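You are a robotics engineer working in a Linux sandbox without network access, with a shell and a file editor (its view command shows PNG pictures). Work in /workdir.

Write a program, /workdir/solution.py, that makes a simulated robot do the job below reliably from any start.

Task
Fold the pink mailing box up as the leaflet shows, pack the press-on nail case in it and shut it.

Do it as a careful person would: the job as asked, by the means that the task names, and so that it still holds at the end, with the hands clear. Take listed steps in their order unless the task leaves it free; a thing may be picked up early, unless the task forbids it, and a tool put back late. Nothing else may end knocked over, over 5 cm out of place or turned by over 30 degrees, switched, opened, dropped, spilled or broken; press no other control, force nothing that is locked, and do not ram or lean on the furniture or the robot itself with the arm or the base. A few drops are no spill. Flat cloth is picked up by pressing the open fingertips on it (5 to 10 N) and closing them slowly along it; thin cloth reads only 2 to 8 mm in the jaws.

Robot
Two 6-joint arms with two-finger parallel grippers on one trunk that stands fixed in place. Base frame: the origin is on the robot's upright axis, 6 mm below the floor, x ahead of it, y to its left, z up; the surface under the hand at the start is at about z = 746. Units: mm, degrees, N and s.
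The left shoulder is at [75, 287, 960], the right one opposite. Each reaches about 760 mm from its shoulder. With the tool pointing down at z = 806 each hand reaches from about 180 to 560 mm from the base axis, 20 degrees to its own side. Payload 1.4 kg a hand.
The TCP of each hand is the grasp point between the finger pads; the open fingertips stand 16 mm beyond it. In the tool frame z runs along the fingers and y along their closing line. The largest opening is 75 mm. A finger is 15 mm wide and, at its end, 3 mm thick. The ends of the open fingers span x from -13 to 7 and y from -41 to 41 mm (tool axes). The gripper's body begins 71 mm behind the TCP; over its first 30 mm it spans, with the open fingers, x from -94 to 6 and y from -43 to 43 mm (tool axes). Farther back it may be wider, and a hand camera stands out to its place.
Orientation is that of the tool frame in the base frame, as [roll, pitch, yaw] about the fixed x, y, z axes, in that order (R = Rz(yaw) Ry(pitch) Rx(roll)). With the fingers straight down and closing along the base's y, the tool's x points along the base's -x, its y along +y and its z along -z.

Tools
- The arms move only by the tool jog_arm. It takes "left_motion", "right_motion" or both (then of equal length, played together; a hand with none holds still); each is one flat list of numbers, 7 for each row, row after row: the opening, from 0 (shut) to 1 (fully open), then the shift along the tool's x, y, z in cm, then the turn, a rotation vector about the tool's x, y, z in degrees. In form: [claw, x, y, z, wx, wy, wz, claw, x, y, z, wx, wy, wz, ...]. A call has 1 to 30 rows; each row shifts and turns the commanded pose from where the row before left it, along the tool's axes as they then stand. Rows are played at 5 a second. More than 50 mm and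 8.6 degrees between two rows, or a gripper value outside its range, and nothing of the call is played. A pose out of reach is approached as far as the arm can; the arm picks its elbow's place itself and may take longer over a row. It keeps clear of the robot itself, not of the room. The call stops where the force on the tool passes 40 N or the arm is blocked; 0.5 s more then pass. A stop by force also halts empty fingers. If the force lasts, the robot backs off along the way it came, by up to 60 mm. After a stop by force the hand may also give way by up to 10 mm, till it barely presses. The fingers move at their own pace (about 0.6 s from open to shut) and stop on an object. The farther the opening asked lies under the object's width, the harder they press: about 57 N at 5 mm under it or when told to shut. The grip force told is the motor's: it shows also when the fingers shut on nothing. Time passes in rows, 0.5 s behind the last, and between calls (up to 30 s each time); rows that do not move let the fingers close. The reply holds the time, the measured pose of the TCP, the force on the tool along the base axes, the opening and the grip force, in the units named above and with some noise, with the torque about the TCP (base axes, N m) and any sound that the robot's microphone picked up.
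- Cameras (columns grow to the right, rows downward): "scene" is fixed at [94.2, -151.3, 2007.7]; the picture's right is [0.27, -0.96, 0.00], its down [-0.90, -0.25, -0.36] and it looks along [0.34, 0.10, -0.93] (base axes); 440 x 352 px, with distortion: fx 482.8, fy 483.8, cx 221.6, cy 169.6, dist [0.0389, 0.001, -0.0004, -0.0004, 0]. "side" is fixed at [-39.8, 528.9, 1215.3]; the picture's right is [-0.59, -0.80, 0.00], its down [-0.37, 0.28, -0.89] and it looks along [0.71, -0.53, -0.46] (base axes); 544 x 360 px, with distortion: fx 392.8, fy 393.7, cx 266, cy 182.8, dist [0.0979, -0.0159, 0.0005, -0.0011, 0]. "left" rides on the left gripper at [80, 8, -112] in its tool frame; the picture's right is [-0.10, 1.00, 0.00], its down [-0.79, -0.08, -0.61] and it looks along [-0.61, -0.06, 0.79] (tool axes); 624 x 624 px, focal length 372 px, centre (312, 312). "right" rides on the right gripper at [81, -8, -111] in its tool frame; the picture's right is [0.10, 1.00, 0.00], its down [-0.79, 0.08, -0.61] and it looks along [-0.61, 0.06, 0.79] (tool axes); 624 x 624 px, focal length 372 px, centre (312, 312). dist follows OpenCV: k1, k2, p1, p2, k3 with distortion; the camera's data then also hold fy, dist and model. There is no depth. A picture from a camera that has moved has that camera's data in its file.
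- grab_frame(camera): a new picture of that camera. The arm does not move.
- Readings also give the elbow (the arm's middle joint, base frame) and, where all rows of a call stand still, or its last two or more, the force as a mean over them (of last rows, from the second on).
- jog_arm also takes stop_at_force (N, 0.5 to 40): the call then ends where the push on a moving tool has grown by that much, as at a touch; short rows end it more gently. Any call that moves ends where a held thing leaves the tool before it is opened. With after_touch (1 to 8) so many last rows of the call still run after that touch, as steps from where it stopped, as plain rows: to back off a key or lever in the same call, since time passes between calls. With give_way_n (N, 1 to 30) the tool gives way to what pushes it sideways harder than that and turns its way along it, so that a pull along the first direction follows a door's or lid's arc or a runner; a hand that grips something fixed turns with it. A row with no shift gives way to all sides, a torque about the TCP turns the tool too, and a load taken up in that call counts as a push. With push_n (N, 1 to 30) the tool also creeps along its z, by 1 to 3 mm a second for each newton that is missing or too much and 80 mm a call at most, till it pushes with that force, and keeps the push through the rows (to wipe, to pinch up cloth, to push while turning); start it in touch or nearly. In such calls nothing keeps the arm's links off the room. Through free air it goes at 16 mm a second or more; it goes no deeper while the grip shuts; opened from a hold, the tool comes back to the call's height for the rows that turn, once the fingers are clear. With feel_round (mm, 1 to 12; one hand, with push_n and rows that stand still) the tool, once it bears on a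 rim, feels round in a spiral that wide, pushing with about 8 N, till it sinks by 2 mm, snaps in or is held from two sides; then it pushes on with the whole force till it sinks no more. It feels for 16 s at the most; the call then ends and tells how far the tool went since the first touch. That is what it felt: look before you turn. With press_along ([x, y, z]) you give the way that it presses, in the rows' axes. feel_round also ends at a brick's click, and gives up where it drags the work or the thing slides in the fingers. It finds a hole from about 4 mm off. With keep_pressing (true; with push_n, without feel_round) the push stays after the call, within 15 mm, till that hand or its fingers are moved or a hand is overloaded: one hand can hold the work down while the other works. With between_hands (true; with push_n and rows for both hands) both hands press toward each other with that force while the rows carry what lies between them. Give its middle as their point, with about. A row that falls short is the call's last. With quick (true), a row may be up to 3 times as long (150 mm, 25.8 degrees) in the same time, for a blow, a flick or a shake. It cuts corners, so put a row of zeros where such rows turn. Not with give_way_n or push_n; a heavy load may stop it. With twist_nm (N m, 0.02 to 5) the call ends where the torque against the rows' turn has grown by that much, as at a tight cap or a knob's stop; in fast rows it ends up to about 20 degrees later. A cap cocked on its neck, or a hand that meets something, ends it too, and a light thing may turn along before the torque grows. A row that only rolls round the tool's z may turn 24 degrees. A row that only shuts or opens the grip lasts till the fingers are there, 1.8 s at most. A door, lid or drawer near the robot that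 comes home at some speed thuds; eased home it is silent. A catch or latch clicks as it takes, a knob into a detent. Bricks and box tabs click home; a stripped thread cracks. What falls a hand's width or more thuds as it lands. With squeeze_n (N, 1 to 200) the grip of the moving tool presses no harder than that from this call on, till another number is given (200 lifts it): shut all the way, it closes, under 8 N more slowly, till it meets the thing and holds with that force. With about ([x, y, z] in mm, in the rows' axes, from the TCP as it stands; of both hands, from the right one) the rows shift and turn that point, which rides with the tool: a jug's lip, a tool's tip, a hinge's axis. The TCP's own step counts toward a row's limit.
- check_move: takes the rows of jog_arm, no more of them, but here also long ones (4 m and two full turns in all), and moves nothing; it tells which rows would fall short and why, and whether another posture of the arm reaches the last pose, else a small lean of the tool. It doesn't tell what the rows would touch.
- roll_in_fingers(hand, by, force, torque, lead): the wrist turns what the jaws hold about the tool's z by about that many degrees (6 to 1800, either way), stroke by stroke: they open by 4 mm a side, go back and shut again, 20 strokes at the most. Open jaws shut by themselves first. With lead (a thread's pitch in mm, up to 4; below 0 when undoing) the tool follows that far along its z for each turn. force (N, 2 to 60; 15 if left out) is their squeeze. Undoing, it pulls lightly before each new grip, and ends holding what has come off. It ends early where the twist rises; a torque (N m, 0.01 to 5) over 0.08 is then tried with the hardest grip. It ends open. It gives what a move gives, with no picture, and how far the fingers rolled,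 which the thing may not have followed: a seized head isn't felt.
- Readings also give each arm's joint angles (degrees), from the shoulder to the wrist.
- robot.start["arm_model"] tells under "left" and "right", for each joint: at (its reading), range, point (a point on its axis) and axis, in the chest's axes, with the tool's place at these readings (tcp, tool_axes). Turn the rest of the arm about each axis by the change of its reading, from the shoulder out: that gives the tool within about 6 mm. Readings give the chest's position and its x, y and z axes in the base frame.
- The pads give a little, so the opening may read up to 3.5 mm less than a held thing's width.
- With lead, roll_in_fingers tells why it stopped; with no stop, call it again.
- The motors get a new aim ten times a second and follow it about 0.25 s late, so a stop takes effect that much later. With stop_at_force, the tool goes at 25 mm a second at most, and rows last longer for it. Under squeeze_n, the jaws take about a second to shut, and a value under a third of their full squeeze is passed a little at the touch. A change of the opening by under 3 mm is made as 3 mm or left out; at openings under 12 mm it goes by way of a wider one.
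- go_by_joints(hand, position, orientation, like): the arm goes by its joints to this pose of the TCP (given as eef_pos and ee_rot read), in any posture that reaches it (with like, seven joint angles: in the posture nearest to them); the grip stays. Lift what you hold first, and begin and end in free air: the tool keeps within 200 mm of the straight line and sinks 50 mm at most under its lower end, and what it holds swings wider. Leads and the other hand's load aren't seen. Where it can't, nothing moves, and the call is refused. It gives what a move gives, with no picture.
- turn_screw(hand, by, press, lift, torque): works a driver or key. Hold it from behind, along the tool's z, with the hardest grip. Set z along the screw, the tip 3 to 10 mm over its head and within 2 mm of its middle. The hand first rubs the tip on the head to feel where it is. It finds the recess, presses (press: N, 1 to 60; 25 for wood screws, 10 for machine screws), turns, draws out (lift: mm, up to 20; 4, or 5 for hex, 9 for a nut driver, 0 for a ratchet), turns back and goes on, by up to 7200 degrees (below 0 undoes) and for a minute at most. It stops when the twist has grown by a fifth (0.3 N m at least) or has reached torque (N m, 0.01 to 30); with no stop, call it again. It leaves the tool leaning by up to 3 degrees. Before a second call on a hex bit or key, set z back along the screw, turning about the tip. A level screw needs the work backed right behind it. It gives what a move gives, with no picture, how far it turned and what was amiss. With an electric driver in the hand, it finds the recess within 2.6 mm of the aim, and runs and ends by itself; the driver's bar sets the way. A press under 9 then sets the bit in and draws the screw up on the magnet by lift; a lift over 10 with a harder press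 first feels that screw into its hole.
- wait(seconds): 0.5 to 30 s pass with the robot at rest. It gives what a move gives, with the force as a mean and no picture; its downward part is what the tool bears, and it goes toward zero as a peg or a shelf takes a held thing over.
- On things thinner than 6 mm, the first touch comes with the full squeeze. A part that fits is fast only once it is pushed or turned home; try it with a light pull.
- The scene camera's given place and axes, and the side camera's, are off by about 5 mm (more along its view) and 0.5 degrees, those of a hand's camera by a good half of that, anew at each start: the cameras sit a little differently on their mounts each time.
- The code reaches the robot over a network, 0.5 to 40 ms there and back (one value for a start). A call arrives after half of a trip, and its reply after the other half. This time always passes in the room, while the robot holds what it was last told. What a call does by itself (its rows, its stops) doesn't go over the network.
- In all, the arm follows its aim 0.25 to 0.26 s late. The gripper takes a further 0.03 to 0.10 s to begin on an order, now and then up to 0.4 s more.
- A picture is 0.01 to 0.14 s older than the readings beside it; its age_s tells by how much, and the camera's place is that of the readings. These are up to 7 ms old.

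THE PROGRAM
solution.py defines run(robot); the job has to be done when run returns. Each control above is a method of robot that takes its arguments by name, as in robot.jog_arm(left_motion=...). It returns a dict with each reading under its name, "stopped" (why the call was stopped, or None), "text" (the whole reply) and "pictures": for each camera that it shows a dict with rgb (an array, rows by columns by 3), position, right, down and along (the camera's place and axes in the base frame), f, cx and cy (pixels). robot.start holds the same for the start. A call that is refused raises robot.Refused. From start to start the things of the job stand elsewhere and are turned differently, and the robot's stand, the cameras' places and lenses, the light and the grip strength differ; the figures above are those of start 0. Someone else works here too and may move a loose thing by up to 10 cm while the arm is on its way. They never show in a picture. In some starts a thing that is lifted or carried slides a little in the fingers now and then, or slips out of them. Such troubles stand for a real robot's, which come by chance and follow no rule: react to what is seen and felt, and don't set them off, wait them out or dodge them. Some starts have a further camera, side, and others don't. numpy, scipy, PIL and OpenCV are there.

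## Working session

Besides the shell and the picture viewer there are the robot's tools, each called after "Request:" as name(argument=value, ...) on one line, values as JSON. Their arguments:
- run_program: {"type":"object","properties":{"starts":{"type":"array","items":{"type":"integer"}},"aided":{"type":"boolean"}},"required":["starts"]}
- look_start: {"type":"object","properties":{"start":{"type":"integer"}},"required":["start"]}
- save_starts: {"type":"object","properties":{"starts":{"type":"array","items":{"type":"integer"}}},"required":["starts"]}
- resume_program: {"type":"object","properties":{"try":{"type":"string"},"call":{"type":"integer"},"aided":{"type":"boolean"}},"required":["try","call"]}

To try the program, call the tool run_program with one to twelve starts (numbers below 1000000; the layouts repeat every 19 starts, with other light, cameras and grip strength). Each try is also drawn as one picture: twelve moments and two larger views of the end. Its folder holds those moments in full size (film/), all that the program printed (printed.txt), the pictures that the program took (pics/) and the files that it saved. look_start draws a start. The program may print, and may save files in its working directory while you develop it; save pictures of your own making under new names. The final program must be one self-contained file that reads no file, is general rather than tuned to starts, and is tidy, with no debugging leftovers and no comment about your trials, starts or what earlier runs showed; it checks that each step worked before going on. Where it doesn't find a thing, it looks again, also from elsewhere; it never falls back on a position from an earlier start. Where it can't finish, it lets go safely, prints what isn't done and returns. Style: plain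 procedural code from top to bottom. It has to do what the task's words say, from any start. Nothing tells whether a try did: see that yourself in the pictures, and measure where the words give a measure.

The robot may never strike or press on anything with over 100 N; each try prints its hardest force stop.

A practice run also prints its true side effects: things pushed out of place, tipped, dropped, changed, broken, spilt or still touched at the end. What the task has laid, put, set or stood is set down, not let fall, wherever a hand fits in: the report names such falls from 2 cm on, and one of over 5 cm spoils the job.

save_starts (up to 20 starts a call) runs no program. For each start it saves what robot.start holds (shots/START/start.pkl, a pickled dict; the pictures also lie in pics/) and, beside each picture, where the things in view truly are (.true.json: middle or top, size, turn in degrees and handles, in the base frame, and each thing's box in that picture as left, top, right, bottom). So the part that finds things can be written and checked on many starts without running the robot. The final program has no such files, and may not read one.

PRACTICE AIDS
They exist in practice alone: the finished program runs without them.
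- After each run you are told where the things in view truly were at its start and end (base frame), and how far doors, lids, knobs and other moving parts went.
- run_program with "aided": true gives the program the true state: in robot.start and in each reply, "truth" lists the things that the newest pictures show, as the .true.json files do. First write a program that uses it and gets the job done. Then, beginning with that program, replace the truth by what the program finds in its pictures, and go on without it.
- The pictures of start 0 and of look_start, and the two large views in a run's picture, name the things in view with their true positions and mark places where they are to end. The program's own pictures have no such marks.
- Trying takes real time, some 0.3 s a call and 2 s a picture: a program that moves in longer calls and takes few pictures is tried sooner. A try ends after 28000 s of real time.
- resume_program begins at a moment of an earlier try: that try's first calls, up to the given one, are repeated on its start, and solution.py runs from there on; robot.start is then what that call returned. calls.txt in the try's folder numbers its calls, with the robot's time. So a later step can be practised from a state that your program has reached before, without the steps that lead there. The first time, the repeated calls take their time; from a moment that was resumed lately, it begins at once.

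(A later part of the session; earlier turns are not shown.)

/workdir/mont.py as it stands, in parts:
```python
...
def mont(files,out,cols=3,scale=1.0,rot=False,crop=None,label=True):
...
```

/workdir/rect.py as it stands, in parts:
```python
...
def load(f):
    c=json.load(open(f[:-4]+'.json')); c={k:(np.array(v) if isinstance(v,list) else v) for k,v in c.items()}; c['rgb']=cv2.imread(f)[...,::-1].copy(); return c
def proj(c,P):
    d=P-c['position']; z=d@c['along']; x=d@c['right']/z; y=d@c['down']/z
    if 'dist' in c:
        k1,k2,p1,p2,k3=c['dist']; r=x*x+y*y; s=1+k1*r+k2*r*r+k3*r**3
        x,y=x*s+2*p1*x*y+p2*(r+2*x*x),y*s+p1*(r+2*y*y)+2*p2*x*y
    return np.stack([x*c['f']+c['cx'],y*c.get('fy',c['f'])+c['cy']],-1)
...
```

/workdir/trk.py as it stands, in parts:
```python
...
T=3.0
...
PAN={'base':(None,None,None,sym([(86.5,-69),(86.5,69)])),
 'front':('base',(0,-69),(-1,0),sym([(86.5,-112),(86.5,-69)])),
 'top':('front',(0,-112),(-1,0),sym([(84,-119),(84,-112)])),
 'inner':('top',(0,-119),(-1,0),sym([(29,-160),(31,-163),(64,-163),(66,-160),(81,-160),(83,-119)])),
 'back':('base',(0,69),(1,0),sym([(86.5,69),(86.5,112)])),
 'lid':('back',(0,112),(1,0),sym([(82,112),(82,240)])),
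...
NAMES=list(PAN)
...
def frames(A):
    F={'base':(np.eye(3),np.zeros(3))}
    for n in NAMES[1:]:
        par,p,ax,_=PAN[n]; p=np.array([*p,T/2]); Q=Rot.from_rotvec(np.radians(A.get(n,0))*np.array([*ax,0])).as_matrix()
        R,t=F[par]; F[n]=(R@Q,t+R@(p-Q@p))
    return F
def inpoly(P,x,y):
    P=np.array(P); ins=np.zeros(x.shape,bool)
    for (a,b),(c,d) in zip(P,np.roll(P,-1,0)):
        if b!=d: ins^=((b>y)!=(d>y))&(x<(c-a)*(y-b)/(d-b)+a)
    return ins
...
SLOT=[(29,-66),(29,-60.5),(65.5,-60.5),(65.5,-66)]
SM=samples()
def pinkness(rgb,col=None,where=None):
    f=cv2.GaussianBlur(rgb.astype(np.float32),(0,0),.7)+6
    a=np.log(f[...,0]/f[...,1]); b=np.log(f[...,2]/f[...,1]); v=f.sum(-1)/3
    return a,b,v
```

View /workdir/tmp/a.png

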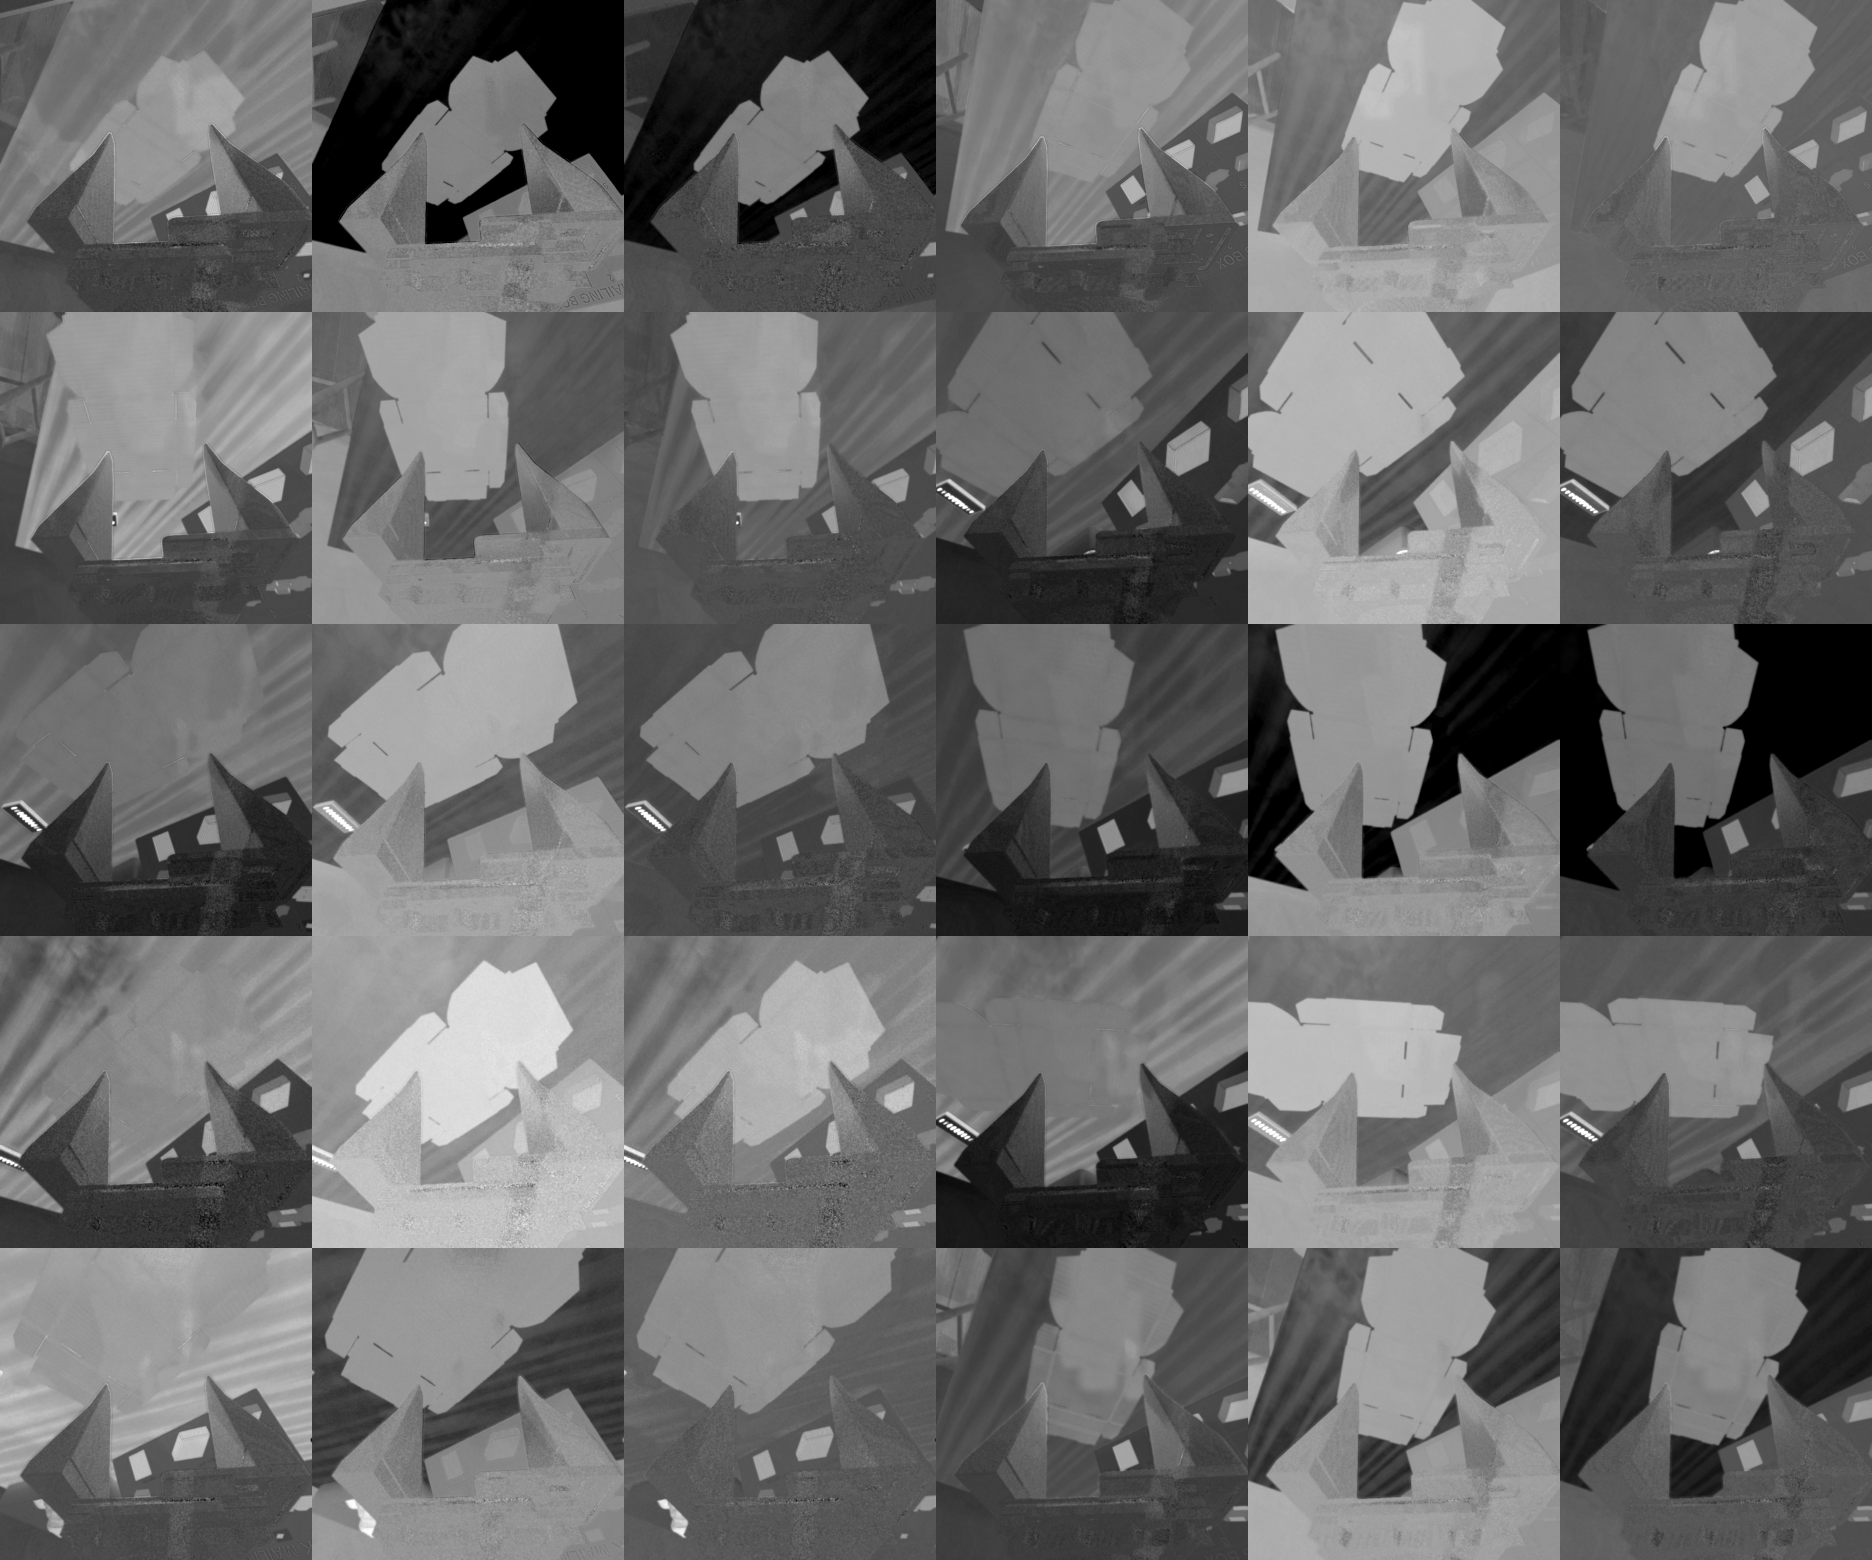

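```bash
cd /workdir; python3 - <<'E'
s=open('trk.py').read()
s=s[:s.index('def pinkness')]+'''
def feat(rgb):
    f=np.log(cv2.GaussianBlur(rgb.astype(np.float32),(0,0),.7)+12)
    return f[...,0]+1.3*f[...,2]-2.3*f[...,1], f.mean(-1)
def hulls(w):
    out=[]
    for s in (1,-1):
        f=lambda rows:np.array([(x,s*(w/2+y),z) for xs,t,z in rows for x in xs for y in (0,t)],float)
        out+=[f([((-6,6),2.5,16),((-28,6),7,-8)]),f([((-28,6),7,-8),((-65,6),23,-46)]),f([((-94,7),24,-52),((-94,7),24,-71),((-65,6),23,-46)])]
    bx=lambda xs,ys,zs:np.array([(x,y,z) for x in xs for y in ys for z in zs],float)
    return out+[bx((-94,8),(-45,45),(-62,-95)),bx((-80,-8),(-36,36),(-95,-200))]
def handmask(c,hands,grow=5):
    m=np.zeros(c['rgb'].shape[:2],np.uint8)
    for p,R,w in hands:
        for H in hulls(w):
            P=p+H@R.T; P=P[(P-c['position'])@c['along']>5]
            if len(P)>2: cv2.fillConvexPoly(m,cv2.convexHull(np.clip(proj(c,P),-3000,3000).astype(np.int32)),1)
    return cv2.dilate(m,np.ones((2*grow+1,)*2,np.uint8))
def hidden(P,k,eye,F):
    hid=np.zeros(len(P),bool)
    for j,n in enumerate(NAMES):
        R,t=F[n]; e=R.T@(eye-t); Q=(P-t)@R
        for z in (0.1,T-.1):
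            s=(z-e[2])/(Q[:,2]-e[2]+1e-9); X=e+s[:,None]*(Q-e)
            hid|=(s>0)&(s<.995)&(k!=j)&inpoly(PAN[n][3],X[:,0],X[:,1])
    return hid
def place(L,k,F):
    R=np.array([F[n][0] for n in NAMES])[k]; t=np.array([F[n][1] for n in NAMES])[k]
    return np.einsum('nij,nj->ni',R,L)+t
def visible(c,o,R,A,mask,skip=()):
    F=frames(A); eye=R.T@(c['position']-o)
    S=SM[(SM[:,5]<0)&~np.isin(SM[:,0],[NAMES.index(n) for n in skip])]; k=S[:,0].astype(int)
    h=np.array([(F[n][0].T@(eye-F[n][1]))[2] for n in NAMES])[k]
    L=np.c_[S[:,1:3],np.where(h>T/2,T,0)]; P=place(L,k,F)
    W=lambda L:o+place(L,k,F)@R.T
    front=(W(L)-c['position'])@c['along']>30
    uv=proj(c,W(L)); tg=proj(c,W(L+np.c_[-S[:,4],S[:,3],0*h]))-uv; ou=proj(c,W(L+np.c_[S[:,3:5],0*h]))-uv
    n=np.c_[tg[:,1],-tg[:,0]]; n/=np.linalg.norm(n,axis=1,keepdims=True)+1e-9; wide=(n*ou).sum(1); n*=np.sign(wide)[:,None]
    Hh,Ww=mask.shape; ok=front&(uv>4).all(1)&(uv<[Ww-5,Hh-5]).all(1)&(abs(h)>.12*np.linalg.norm(P-eye,axis=1))
    ok[ok]=mask[uv[ok,1].astype(int),uv[ok,0].astype(int)]==0
    ok[ok]=~hidden(P[ok],k[ok],eye,F)
    return L[ok],k[ok],uv[ok],n[ok]
def profile(img,uv,n,r):
    s=np.arange(-r,r+1.); P=(uv[:,None]+s[None,:,None]*n[:,None]-.5).astype(np.float32)
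    return cv2.remap(img,P[...,0],P[...,1],cv2.INTER_LINEAR,borderMode=cv2.BORDER_REPLICATE)
def fit(c,o,R,A,mask,free=(),radii=(24,14,8,5,3,3),sig=(15,4),skip=(),sa=15):
    M,V=feat(c['rgb']); A0=dict(A); x=np.zeros(6+len(free)); piv=c['position']+c['along']*140
    sg=np.r_[[sig[0]]*3,[sig[1]]*3,[sa]*len(free)]
    def state(x):
        Q=Rot.from_rotvec(np.radians(x[3:6])).as_matrix()
        return piv+Q@(o-piv)+x[:3],Q@R,{**A0,**{n:A0.get(n,0)+d for n,d in zip(free,x[6:])}}
    for r in radii:
        L,k,uv,n=visible(c,*state(x),mask,skip)
        if len(L)<10: return None
        p=profile(M,uv,n,r+3); bad=profile(mask.astype(np.float32),uv,n,r+3)[:,2:-2]>0
        g=(p[:,:-4]+p[:,1:-3]-p[:,3:-1]-p[:,4:])/2; g[bad]=0
        s=np.arange(-r-1,r+2.); i=(np.minimum(g,.3)*(1-.3*(s/r)**2)+g*.05)[:,1:-1].argmax(1)+1; a=np.arange(len(i))
        g0,g1,g2=g[a,i-1],g[a,i],g[a,i+1]
        d=s[i]+np.clip(.5*(g0-g2)/np.minimum(g0-2*g1+g2,-1e-6),-.5,.5); w=np.clip((g1-.04)/.1,0,1); tgt=uv+n*d[:,None]
        def res(x):
            o1,R1,A1=state(x); return ((proj(c,o1+place(L,k,frames(A1))@R1.T)-tgt)*n).sum(1)
        e=res(x); J=np.array([(res(x+.01*v)-e)/.01 for v in np.eye(len(x))]).T; dx=0*x
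        for sc in (r/2,r/3,r/4,r/5):
            ww=w/(1+((e+J@dx)/max(sc,.7))**2)**2/max(1,r/4)**2*.3
            Hs=J.T@(J*ww[:,None])+np.diag(1/sg**2); dx=-np.linalg.solve(Hs,J.T@(ww*e)+x/sg**2)
        x=x+dx
    e=res(x); good=(abs(e)<1.5)&(w>.3)
    return dict(pose=state(x),n=len(e),frac=good.mean(),rms=np.sqrt((e[good]**2).mean()),sd=np.sqrt(np.diag(np.linalg.inv(Hs))),x=x,uv=tgt-n*(-e[:,None]),good=good,L=L,k=k,e=e)
def draw(c,o,R,A,mask=None,im=None):
    im=c['rgb'][...,::-1].copy() if im is None else im
    mask=np.zeros(im.shape[:2],np.uint8) if mask is None else mask
    L,k,uv,n=visible(c,o,R,A,mask)
    for u in uv: cv2.circle(im,tuple(((u-.5)*4).round().astype(int)),3,(0,255,0),-1,cv2.LINE_AA,2)
    cv2.drawContours(im,cv2.findContours(mask,cv2.RETR_LIST,cv2.CHAIN_APPROX_NONE)[0],-1,(255,128,0),1)
    return im
'''
open('trk.py','w').write(s)
E
cat > t1.py <<'E'
from trk import *; from mont import mont; import pickle,json,time,glob
np.set_printoptions(precision=1,suppress=True,linewidth=200)
YAW=[38.4,46.3,53.2,47.6,89.1,16.9,-141.7,48,61.1,30.1,30.3,15.9,76.3,29.7,52.7,174.3,40.4,58.9,64.3]
ims=[];acc=0;wt=0
for s in range(19):
    d=pickle.load(open(f'shots/{s}/start.pkl','rb')); c=d['pictures']['left']
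    b=[t for t in json.load(open(f'shots/{s}/pics/000_scene.true.json'))['things'] if t['name']=='pink mailing box'][0]
    o=np.array(b['centre'])-[0,0,1.5]; R=Rot.from_euler('z',YAW[s],degrees=True).as_matrix()
    p=np.array(d['left_eef_pos']); Q=Rot.from_euler('xyz',d['left_ee_rot'],degrees=True).as_matrix()
    m=handmask(c,[(p,Q,75)]); t=time.time()
    f=fit(c,o,R,{},m,radii=(40,30,20,14,8,5,3,3)); o1,R1,_=f['pose']
    E=R@R1.T; pt=o+E@(p-o1)
    print(s,f['n'],'%.2f %.2f'%(f['frac'],f['rms']),'tcp true-read',pt-p,'rot',np.degrees(Rot.from_matrix(E).as_rotvec()),'sd',f['sd'],'%.2fs'%(time.time()-t))
    ims.append(draw(c,o1,R1,{},m))
    X,Y=np.meshgrid(np.arange(0,140,.25),np.arange(285,-175,-.25))
    for sx in (1,-1):
        P=o1+np.stack([X*sx,Y,X*0+3],-1)@R1.T; uv=(proj(c,P)-.5).astype(np.float32)
        w=cv2.remap(1-m.astype(np.float32),uv[...,0],uv[...,1],cv2.INTER_LINEAR)/np.linalg.norm(P-c['position'],axis=-1)**4
        acc=acc+w[...,None]*cv2.remap(c['rgb'],uv[...,0],uv[...,1],cv2.INTER_CUBIC); wt=wt+w
mont(ims[:6],'tmp/a.png',3,1)
im=(acc/(wt[...,None]+1e-20)).astype(np.uint8)[...,::-1].copy()
for P in [PAN[n][3] for n in NAMES]+[SLOT]:
    for x,y in P: cv2.circle(im,(int(x*4),int((285-y)*4)),2,(255,0,0),-1)
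mont([im[:920],im[920:]],'tmp/b.png',2,1.6)
E
python3 t1.py
```

```text
0 363 0.85 0.62 tcp true-read [13.   2.7 -0. ] rot [ 3.  -0.6 -4.5] sd [1.  1.6 1.5 0.3 0.3 0.1] 0.05s
1 357 0.71 0.51 tcp true-read [-1.3 -5.1  2. ] rot [-1.7 -2.9  0.2] sd [1.  1.4 1.1 0.3 0.3 0.1] 0.04s
2 381 0.71 0.51 tcp true-read [3.9 2.8 1.5] rot [ 3.8 -0.7 -3.5] sd [1.5 2.1 1.1 0.4 0.3 0.1] 0.05s
3 371 0.65 0.60 tcp true-read [ 4.  -2.8 -4.6] rot [-1.4 -2.3  2.3] sd [1.3 1.1 0.9 0.2 0.3 0.1] 0.04s
4 354 0.65 0.57 tcp true-read [-3.5  3.5 -1.2] rot [-1.3  1.4  0.4] sd [1.4 2.3 1.2 0.5 0.3 0.1] 0.04s
5 331 0.76 0.55 tcp true-read [ 3.7 -1.6 -2.5] rot [ 0.1 -0.6  1.9] sd [0.6 1.7 1.2 0.2 0.2 0.2] 0.05s
6 319 0.74 0.48 tcp true-read [-0.7  0.2  1.8] rot [ 1.5 -0.9  2.9] sd [1.4 1.  0.5 0.2 0.3 0.1] 0.05s
7 355 0.70 0.64 tcp true-read [ 3.   3.3 -2.6] rot [-0.3 -0.1 -2.2] sd [1.1 1.9 1.4 0.4 0.3 0.1] 0.04s
8 330 0.73 0.59 tcp true-read [ 5.4  1.7 -6.9] rot [1.2 2.2 1.6] sd [1.4 2.5 0.9 0.5 0.3 0.1] 0.04s
9 350 0.70 0.51 tcp true-read [ 3.6 -7.1 -6.4] rot [ 0.9 -2.1  3.6] sd [1.1 1.1 0.7 0.2 0.3 0.1] 0.05s
10 341 0.79 0.59 tcp true-read [ 4.8  5.4 -1.4] rot [ 1.1 -0.2  0.6] sd [1.1 1.6 1.8 0.2 0.3 0.2] 0.04s
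11 373 0.70 0.54 tcp true-read [ 6.  -0.1 -3.2] rot [ 1.1  1.  -2.3] sd [0.8 1.8 1.4 0.3 0.2 0.2] 0.05s
12 330 0.77 0.66 tcp true-read [ -0.7  -1.9 -11. ] rot [-0.3 -0.1  1.7] sd [0.8 1.8 1.1 0.4 0.2 0.1] 0.04s
13 394 0.63 0.53 tcp true-read [ 6.3  4.4 -4.3] rot [ 2.2  2.7 -6.1] sd [1.  1.2 1.2 0.2 0.3 0.1] 0.04s
14 347 0.67 0.46 tcp true-read [ 3.4  4.5 -7.8] rot [ 2.7  1.2 -1.4] sd [1.2 1.4 0.8 0.3 0.3 0.1] 0.04s
15 331 0.67 0.50 tcp true-read [ 3.6  0.6 -4.1] rot [ 1.1 -0.4  3.1] sd [0.8 1.  1.1 0.2 0.2 0.1] 0.04s
16 323 0.73 0.67 tcp true-read [ 6.4 -3.2 -3.6] rot [ 3.2 -2.7  0.6] sd [1.6 1.7 0.5 0.3 0.4 0.1] 0.04s
17 399 0.74 0.65 tcp true-read [-5.   0.7  1.5] rot [0.6 0.8 0.8] sd [1.3 1.8 0.9 0.4 0.3 0.1] 0.04s
18 361 0.73 0.66 tcp true-read [ 5.2  2.  -4. ] rot [-0.7  4.5 -0.8] sd [1.5 2.8 1.1 0.5 0.3 0.1] 0.04s
```

View /workdir/tmp/a.png

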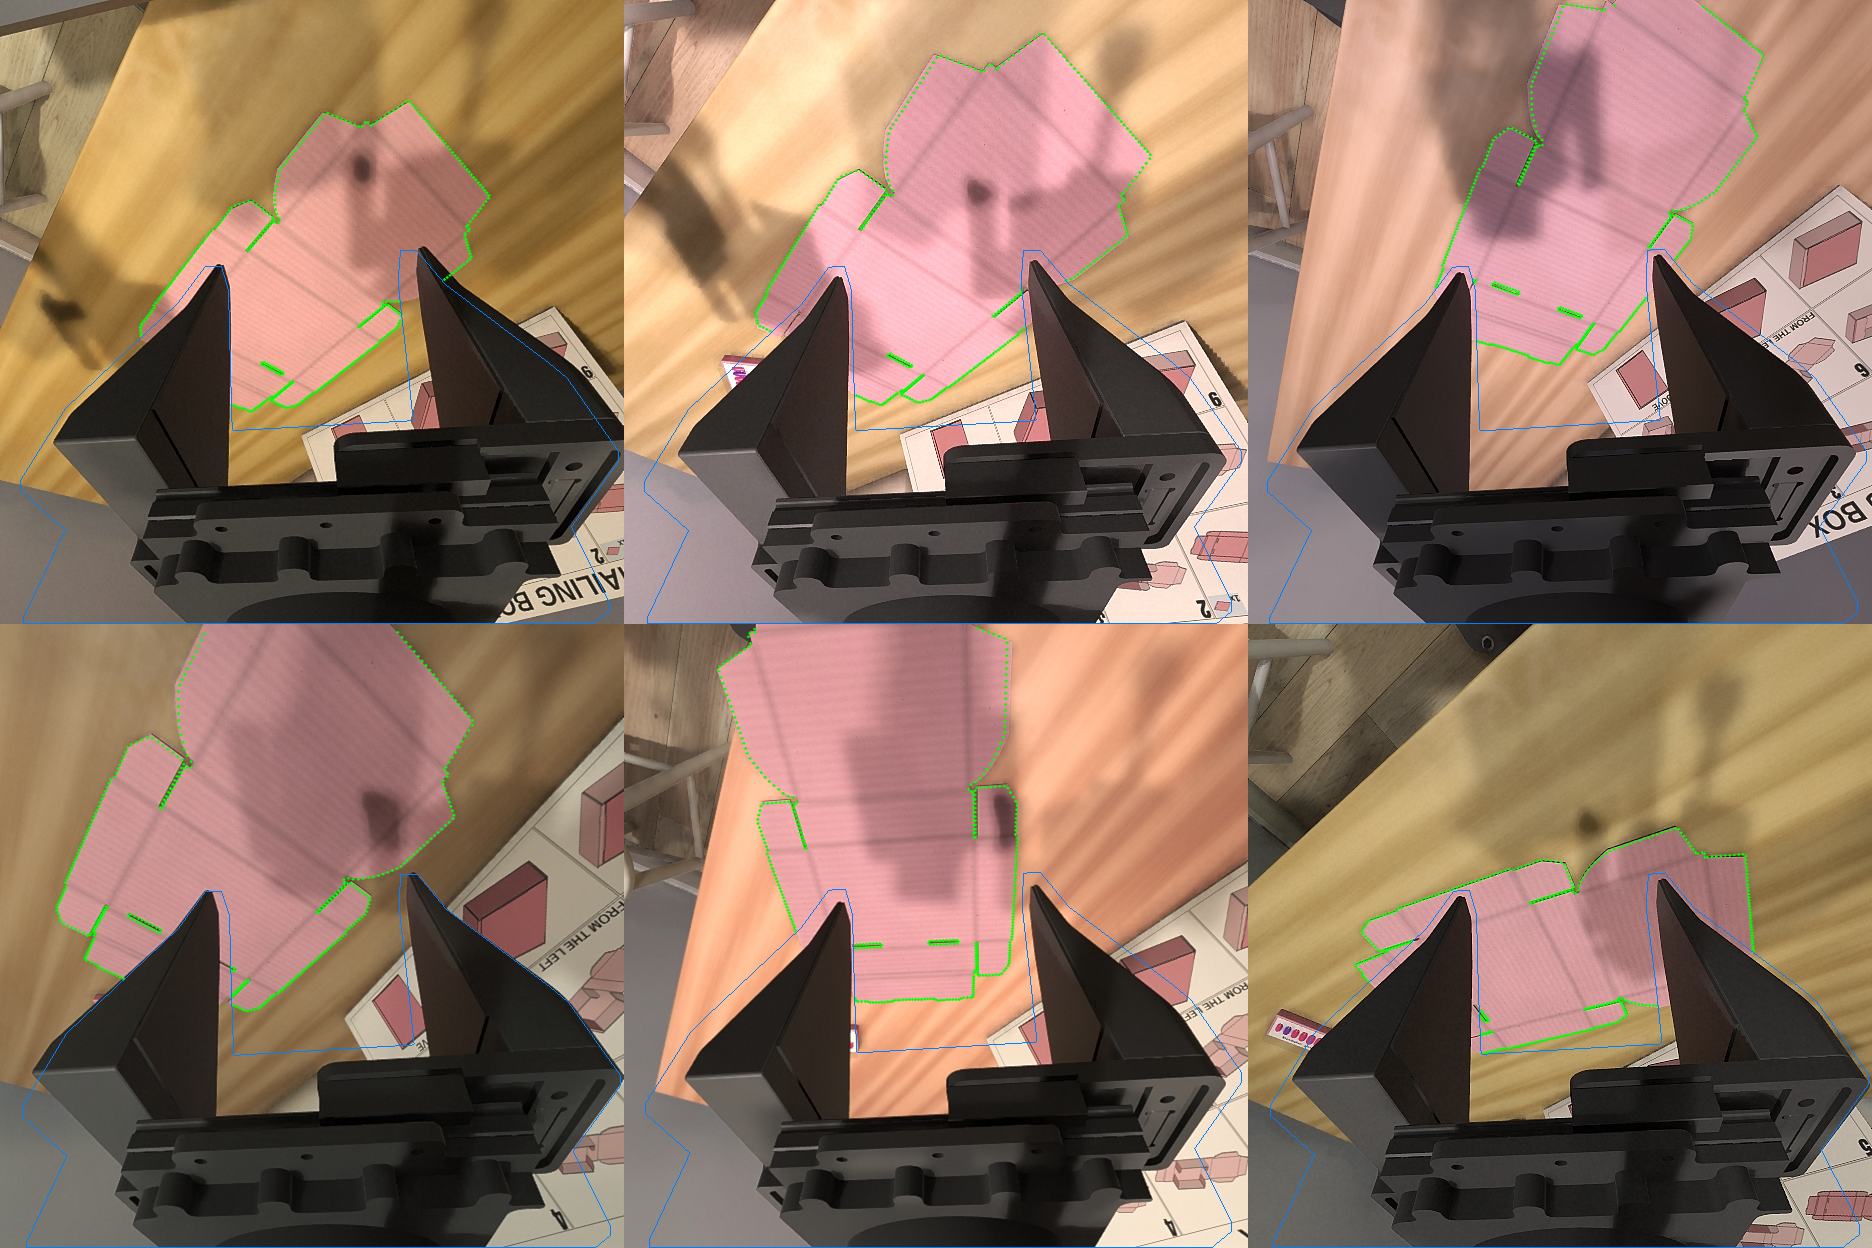

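View /workdir/tmp/b.png

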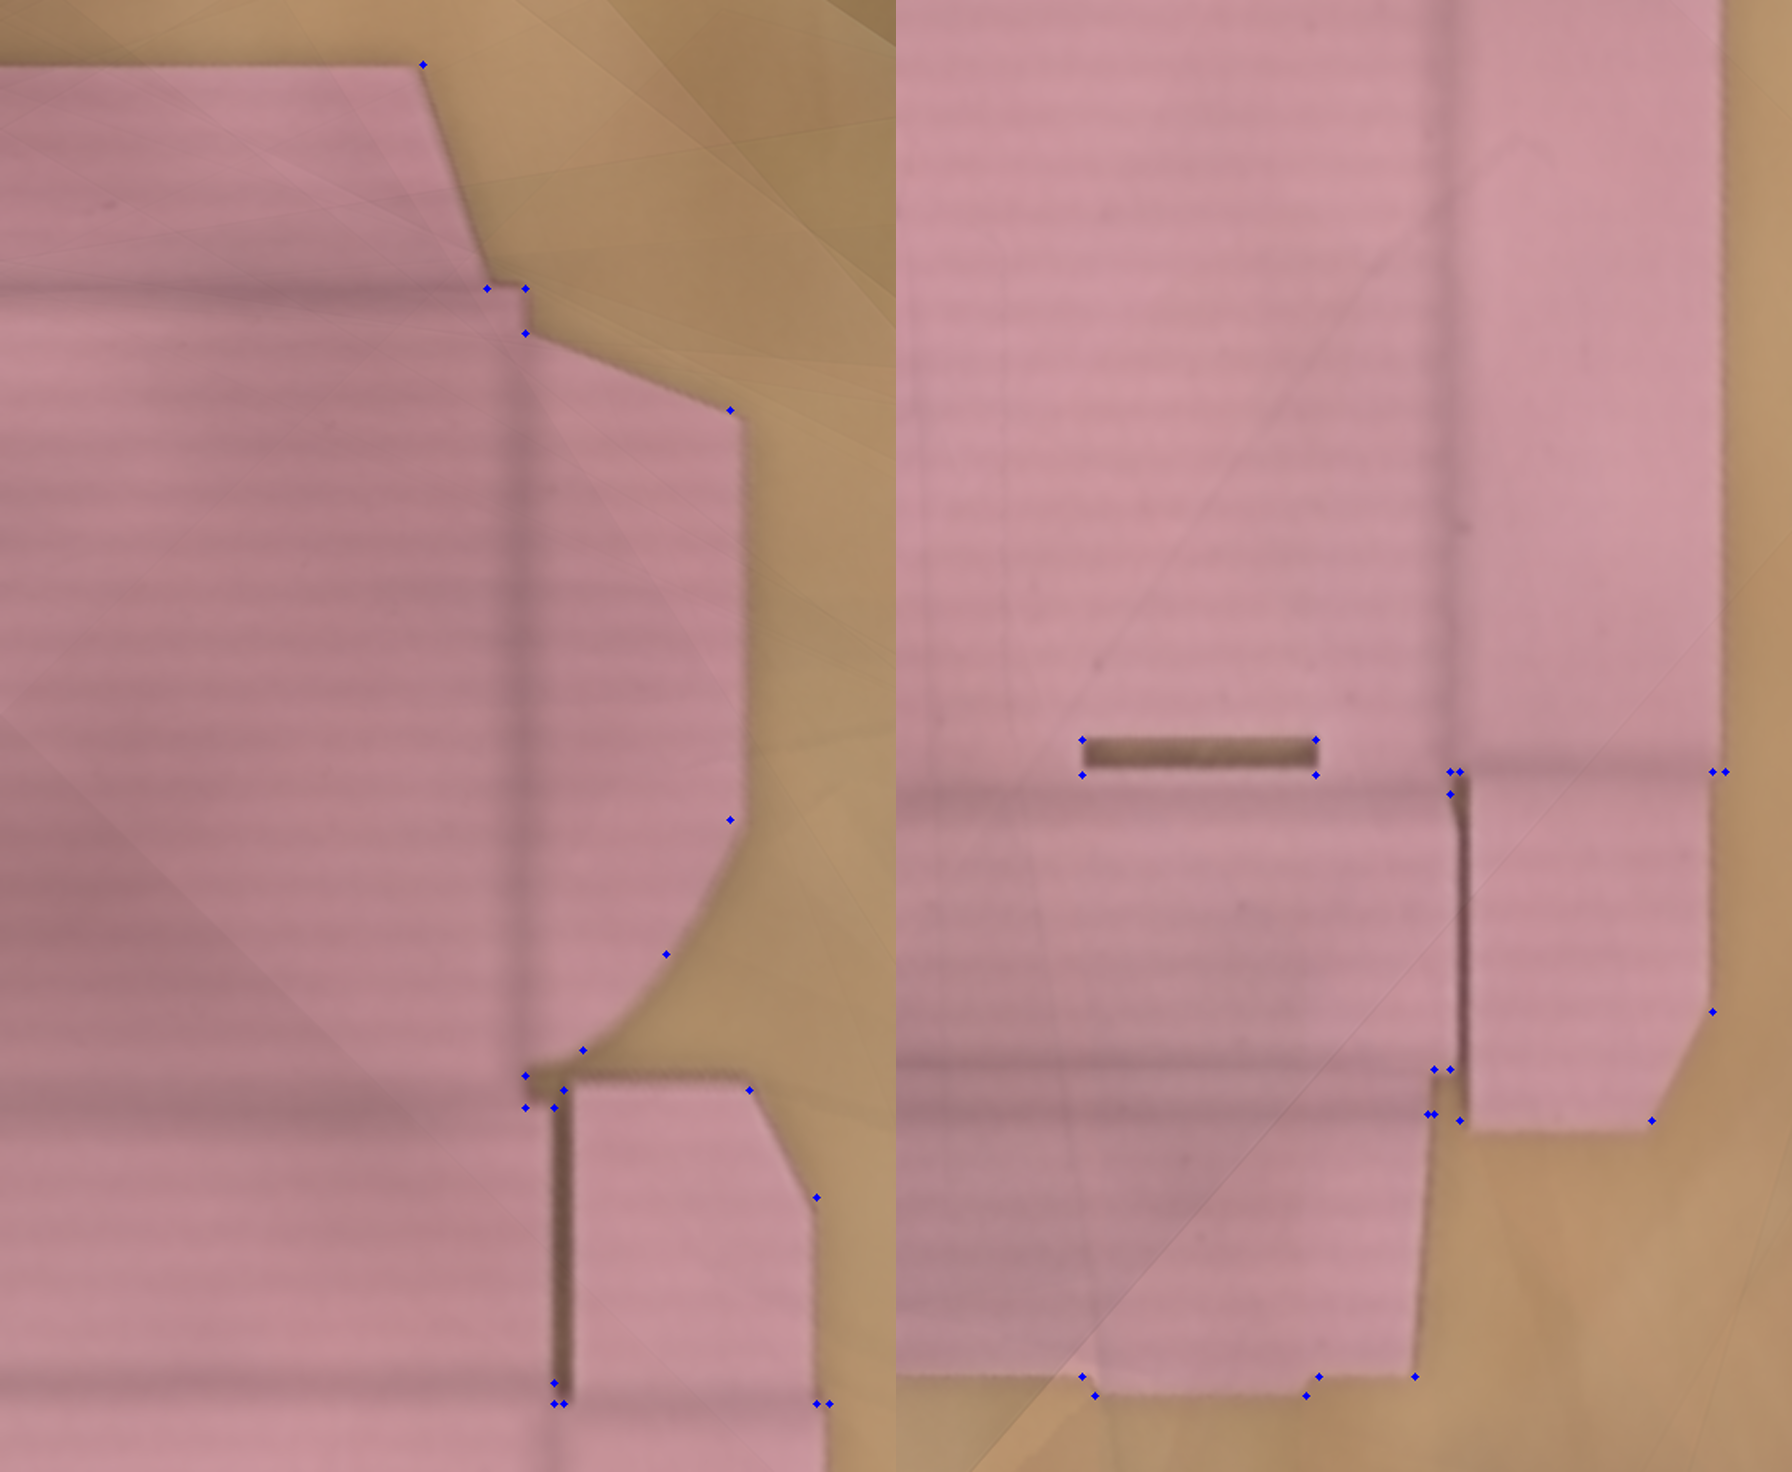

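```bash
cd /workdir; ls; echo; cat ex.py
```

```text
__pycache__
caps.pkl
col.py
colfit.py
colfit2.py
ex.py
fing.py
fr.py
fr2.py
geo.py
kin.py
mont.py
pics
rect.py
runs
shots
solution.py
start0
t1.py
tmp
top.py
trk.py

"""experiment helpers"""
import numpy as np, os, sys, time, pickle
from scipy.spatial.transform import Rotation as Rot
import kin
np.set_printoptions(precision=1,suppress=True,linewidth=200)
class G: pass
S=G()
H=('left','right')
KP=np.array([80,80,80,10,10,10.])
LAG=np.array([.27,.85,.7,.55,.38,.42])
def pose(h,r=None):
    r=r or S.r
    return np.array(r[h+'_eef_pos'],float), Rot.from_euler('xyz',r[h+'_ee_rot'],degrees=True).as_matrix()
def joints(h,r=None): return np.array((r or S.r)[h+'_joint angles'])[kin.J]
def Rz(a): return Rot.from_euler('z',a,degrees=True).as_matrix()
def Ry(a): return Rot.from_euler('y',a,degrees=True).as_matrix()
def Rx(a): return Rot.from_euler('x',a,degrees=True).as_matrix()
DOWN=np.diag([-1.,1,-1])
TIP=np.array([0,0,16.])
def ori(yaw,pitch=0,roll=0):
    "lean outward by pitch towards yaw; roll about the vertical before leaning"
    return Rz(yaw)@Ry(-pitch)@Rz(roll)@DOWN
def got(r):
    S.r=r; S.n+=1; note(r)
    S.log.append(({k:v for k,v in r.items() if k!='pictures'},dict(S.cmd)))
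def sync(h):
    p,R=pose(h)
    S.cmd[h]=(p,R)
    got(S.robot.go_by_joints(hand=h,position=S.r[h+'_eef_pos'],orientation=S.r[h+'_ee_rot'],like=S.r[h+'_joint angles']))
    S.q[h]=kin.ik(h,p,R,joints(h))[0]; S.dir[h]=np.zeros(6); S.F[h]=np.zeros(3)
def begin(robot,state=None):
    S.robot=robot; S.r=robot.start; S.log=[]; S.n=0; S.hist={}
    S.cmd={h:pose(h) for h in H}; S.g={h:min(1,S.r[h+'_gripper_width']/74.9) for h in H}
    S.q={};S.dir={};S.F={}
    S.T={}; note(S.r)
    if state:
        d=pickle.load(open(state,'rb')); S.__dict__.update(d); note(S.r)
    else:
        for h in H: sync(h)
def mark(name):
    pickle.dump({k:v for k,v in S.__dict__.items() if k not in('robot','r','log')},open(name+'.pkl','wb')); print('MARK',name,'call',S.n)
def note(r):
    for t in r.get('truth',[]): S.T[t['name'].replace('pink mailing box ','')]=t
def save(): pickle.dump(S.log,open('log.pkl','wb'))
def want(h): return kin.fk(h,S.q[h])
def line(a,b,pt,mm,deg,n=None):
    w=Rot.from_matrix(a[1].T@b[1]).as_rotvec(); pa=a[0]+a[1]@pt; pb=b[0]+b[1]@pt
    n=n or max(1,int(np.ceil(max(np.linalg.norm(pb-pa)/mm,np.degrees(np.linalg.norm(w))/deg))))
    out=[]
    for i in range(1,n+1):
        R=a[1]@Rot.from_rotvec(w*i/n).as_matrix(); out.append((pa+(pb-pa)*i/n-R@pt,R))
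    return out
def send(Q,**kw):
    "Q: hand -> list of (joint command, grip)"
    rows={}
    n=max(len(x) for x in Q.values())
    Q={h:[(*kin.fk(h,q),g) for q,g in (x+[x[-1]]*n)[:n]] for h,x in Q.items()}
    last=dict(S.cmd); P={h:[] for h in Q}
    for i in range(n):
        m=max(len(line(last[h],Q[h][i][:2],np.zeros(3),48,8.3)) for h in Q)
        for h in Q:
            P[h]+=[(p,R,Q[h][i][2]) for p,R in line(last[h],Q[h][i][:2],np.zeros(3),0,0,m)]; last[h]=Q[h][i][:2]
    n=len(P[h])
    for i in range(0,n,30):
        args={}
        for h in P:
            out=[]
            for p,R,g in P[h][i:i+30]:
                p0,R0=S.cmd[h]
                out+=[g,*(R0.T@(p-p0)/10),*np.degrees(Rot.from_matrix(R0.T@R).as_rotvec())]
                S.cmd[h]=(p,R); S.g[h]=g
            args[h+'_motion']=[float(x) for x in out]
        got(S.robot.jog_arm(**args,**kw))
        extra=[k for k in S.r if not k.startswith(('left_','right_','chest','stopped','text','time_s','truth','pictures')) and 'joints allow' not in k]
        if extra or S.r['stopped']: print('  !',S.n,S.r['stopped'],{k:S.r[k] for k in extra})
        if S.r['stopped'] or any('reach' in k for k in extra):
            for h in P: sync(h)
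            return False
    return True
def give(h,q,F,pt=TIP):
    P,R,pts,axs=kin.fk(h,q,True)
    return np.degrees(np.cross(axs,(P+R@pt-pts)/1000)@F/KP)
def plan(h,P,pt=TIP):
    "P: list of (p,R,g,F)"
    out=[]
    for p,R,g,F in P:
        q,e=kin.ik(h,p,R,S.q[h])
        if e>1: print('  unreachable',h,p,q,e)
        S.dir[h]=np.clip(S.dir[h]+(q-S.q[h])/.15,-1,1); S.q[h]=q; S.F[h]=np.array(F,float)
        out.append((q+LAG*S.dir[h]+give(h,q,S.F[h],pt),g))
    return out
def path(h,p=None,R=None,g=None,F=(0,0,0),pt=TIP,mm=30,deg=7,n=None,hold=0):
    a=want(h); R=a[1] if R is None else R; pt=np.array(pt,float)
    p=a[0]+a[1]@pt if p is None else np.array(p,float); g=S.g[h] if g is None else g
    L=line(a,(p-R@pt,R),pt,mm,deg,n); F0=S.F[h]; F=np.array(F,float)
    P=[(p,R,g,F0+(F-F0)*(i+1)/len(L)) for i,(p,R) in enumerate(L)]
    S.g[h]=g
    return plan(h,P+[P[-1]]*hold,pt)
def go(h,*a,**k): return send({h:path(h,*a,**k)})
def settle(h,n=3,tol=1.0):
    for i in range(n):
        p,R=pose(h); w=want(h)
        if np.linalg.norm(p+R@TIP-w[0]-w[1]@TIP)<tol: break
        e=S.q[h]-kin.ik(h,p,R,joints(h))[0]
        S.dir[h]=np.clip(e/.1,-1,1)
        send({h:[(S.q[h]+LAG*S.dir[h]*(1+.15*i),S.g[h])]})
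def show(h,tag='',pt=TIP):
    p,R=pose(h); c,C=want(h); p=p+R@pt; c=c+C@pt
    print(tag,h[0],S.n,'at',tob(p),'err',S.B[1].T@(p-c),'dq',(joints(h)-S.q[h]),'F',S.B[1].T@S.r.get(h+'_mean force',S.r[h+'_wrist_force']),'w',S.r[h+'_gripper_width'])
def pic(c):
    r=S.robot.grab_frame(camera=c); S.n+=1; note(r); return r['pictures'][c]
def ang(*n): return {k:S.T[k]['now'] for k in n}
def box():
    b=S.T['pink mailing box']; o=np.array(b['centre']); o[2]-=1.5
    a,c=[np.array(S.T[k]['pivot']) for k in ('front wall','back wall')]
    S.yaw=np.degrees(np.arctan2(*(c-a)[1::-1]))-90
    S.B=(o,Rz(S.yaw)); return '%s %.1f t%s'%(o,S.yaw,b['tilt'])
def B(x,y,z): return S.B[0]+S.B[1]@[x,y,z]
def V(x,y,z): return S.B[1]@[x,y,z]
def tob(p): return S.B[1].T@(p-S.B[0])
def bo(yaw,pitch=0,roll=0): return ori(S.yaw+yaw,pitch,roll)

def at(h,pt=TIP):
    p,R=pose(h); return tob(p+R@pt)
def low(R,w):
    pt=np.array([0,w/2,16.]); return pt if (R@pt)[2]<(R@(pt*[1,-1,1]))[2] else pt*[1,-1,1]
```

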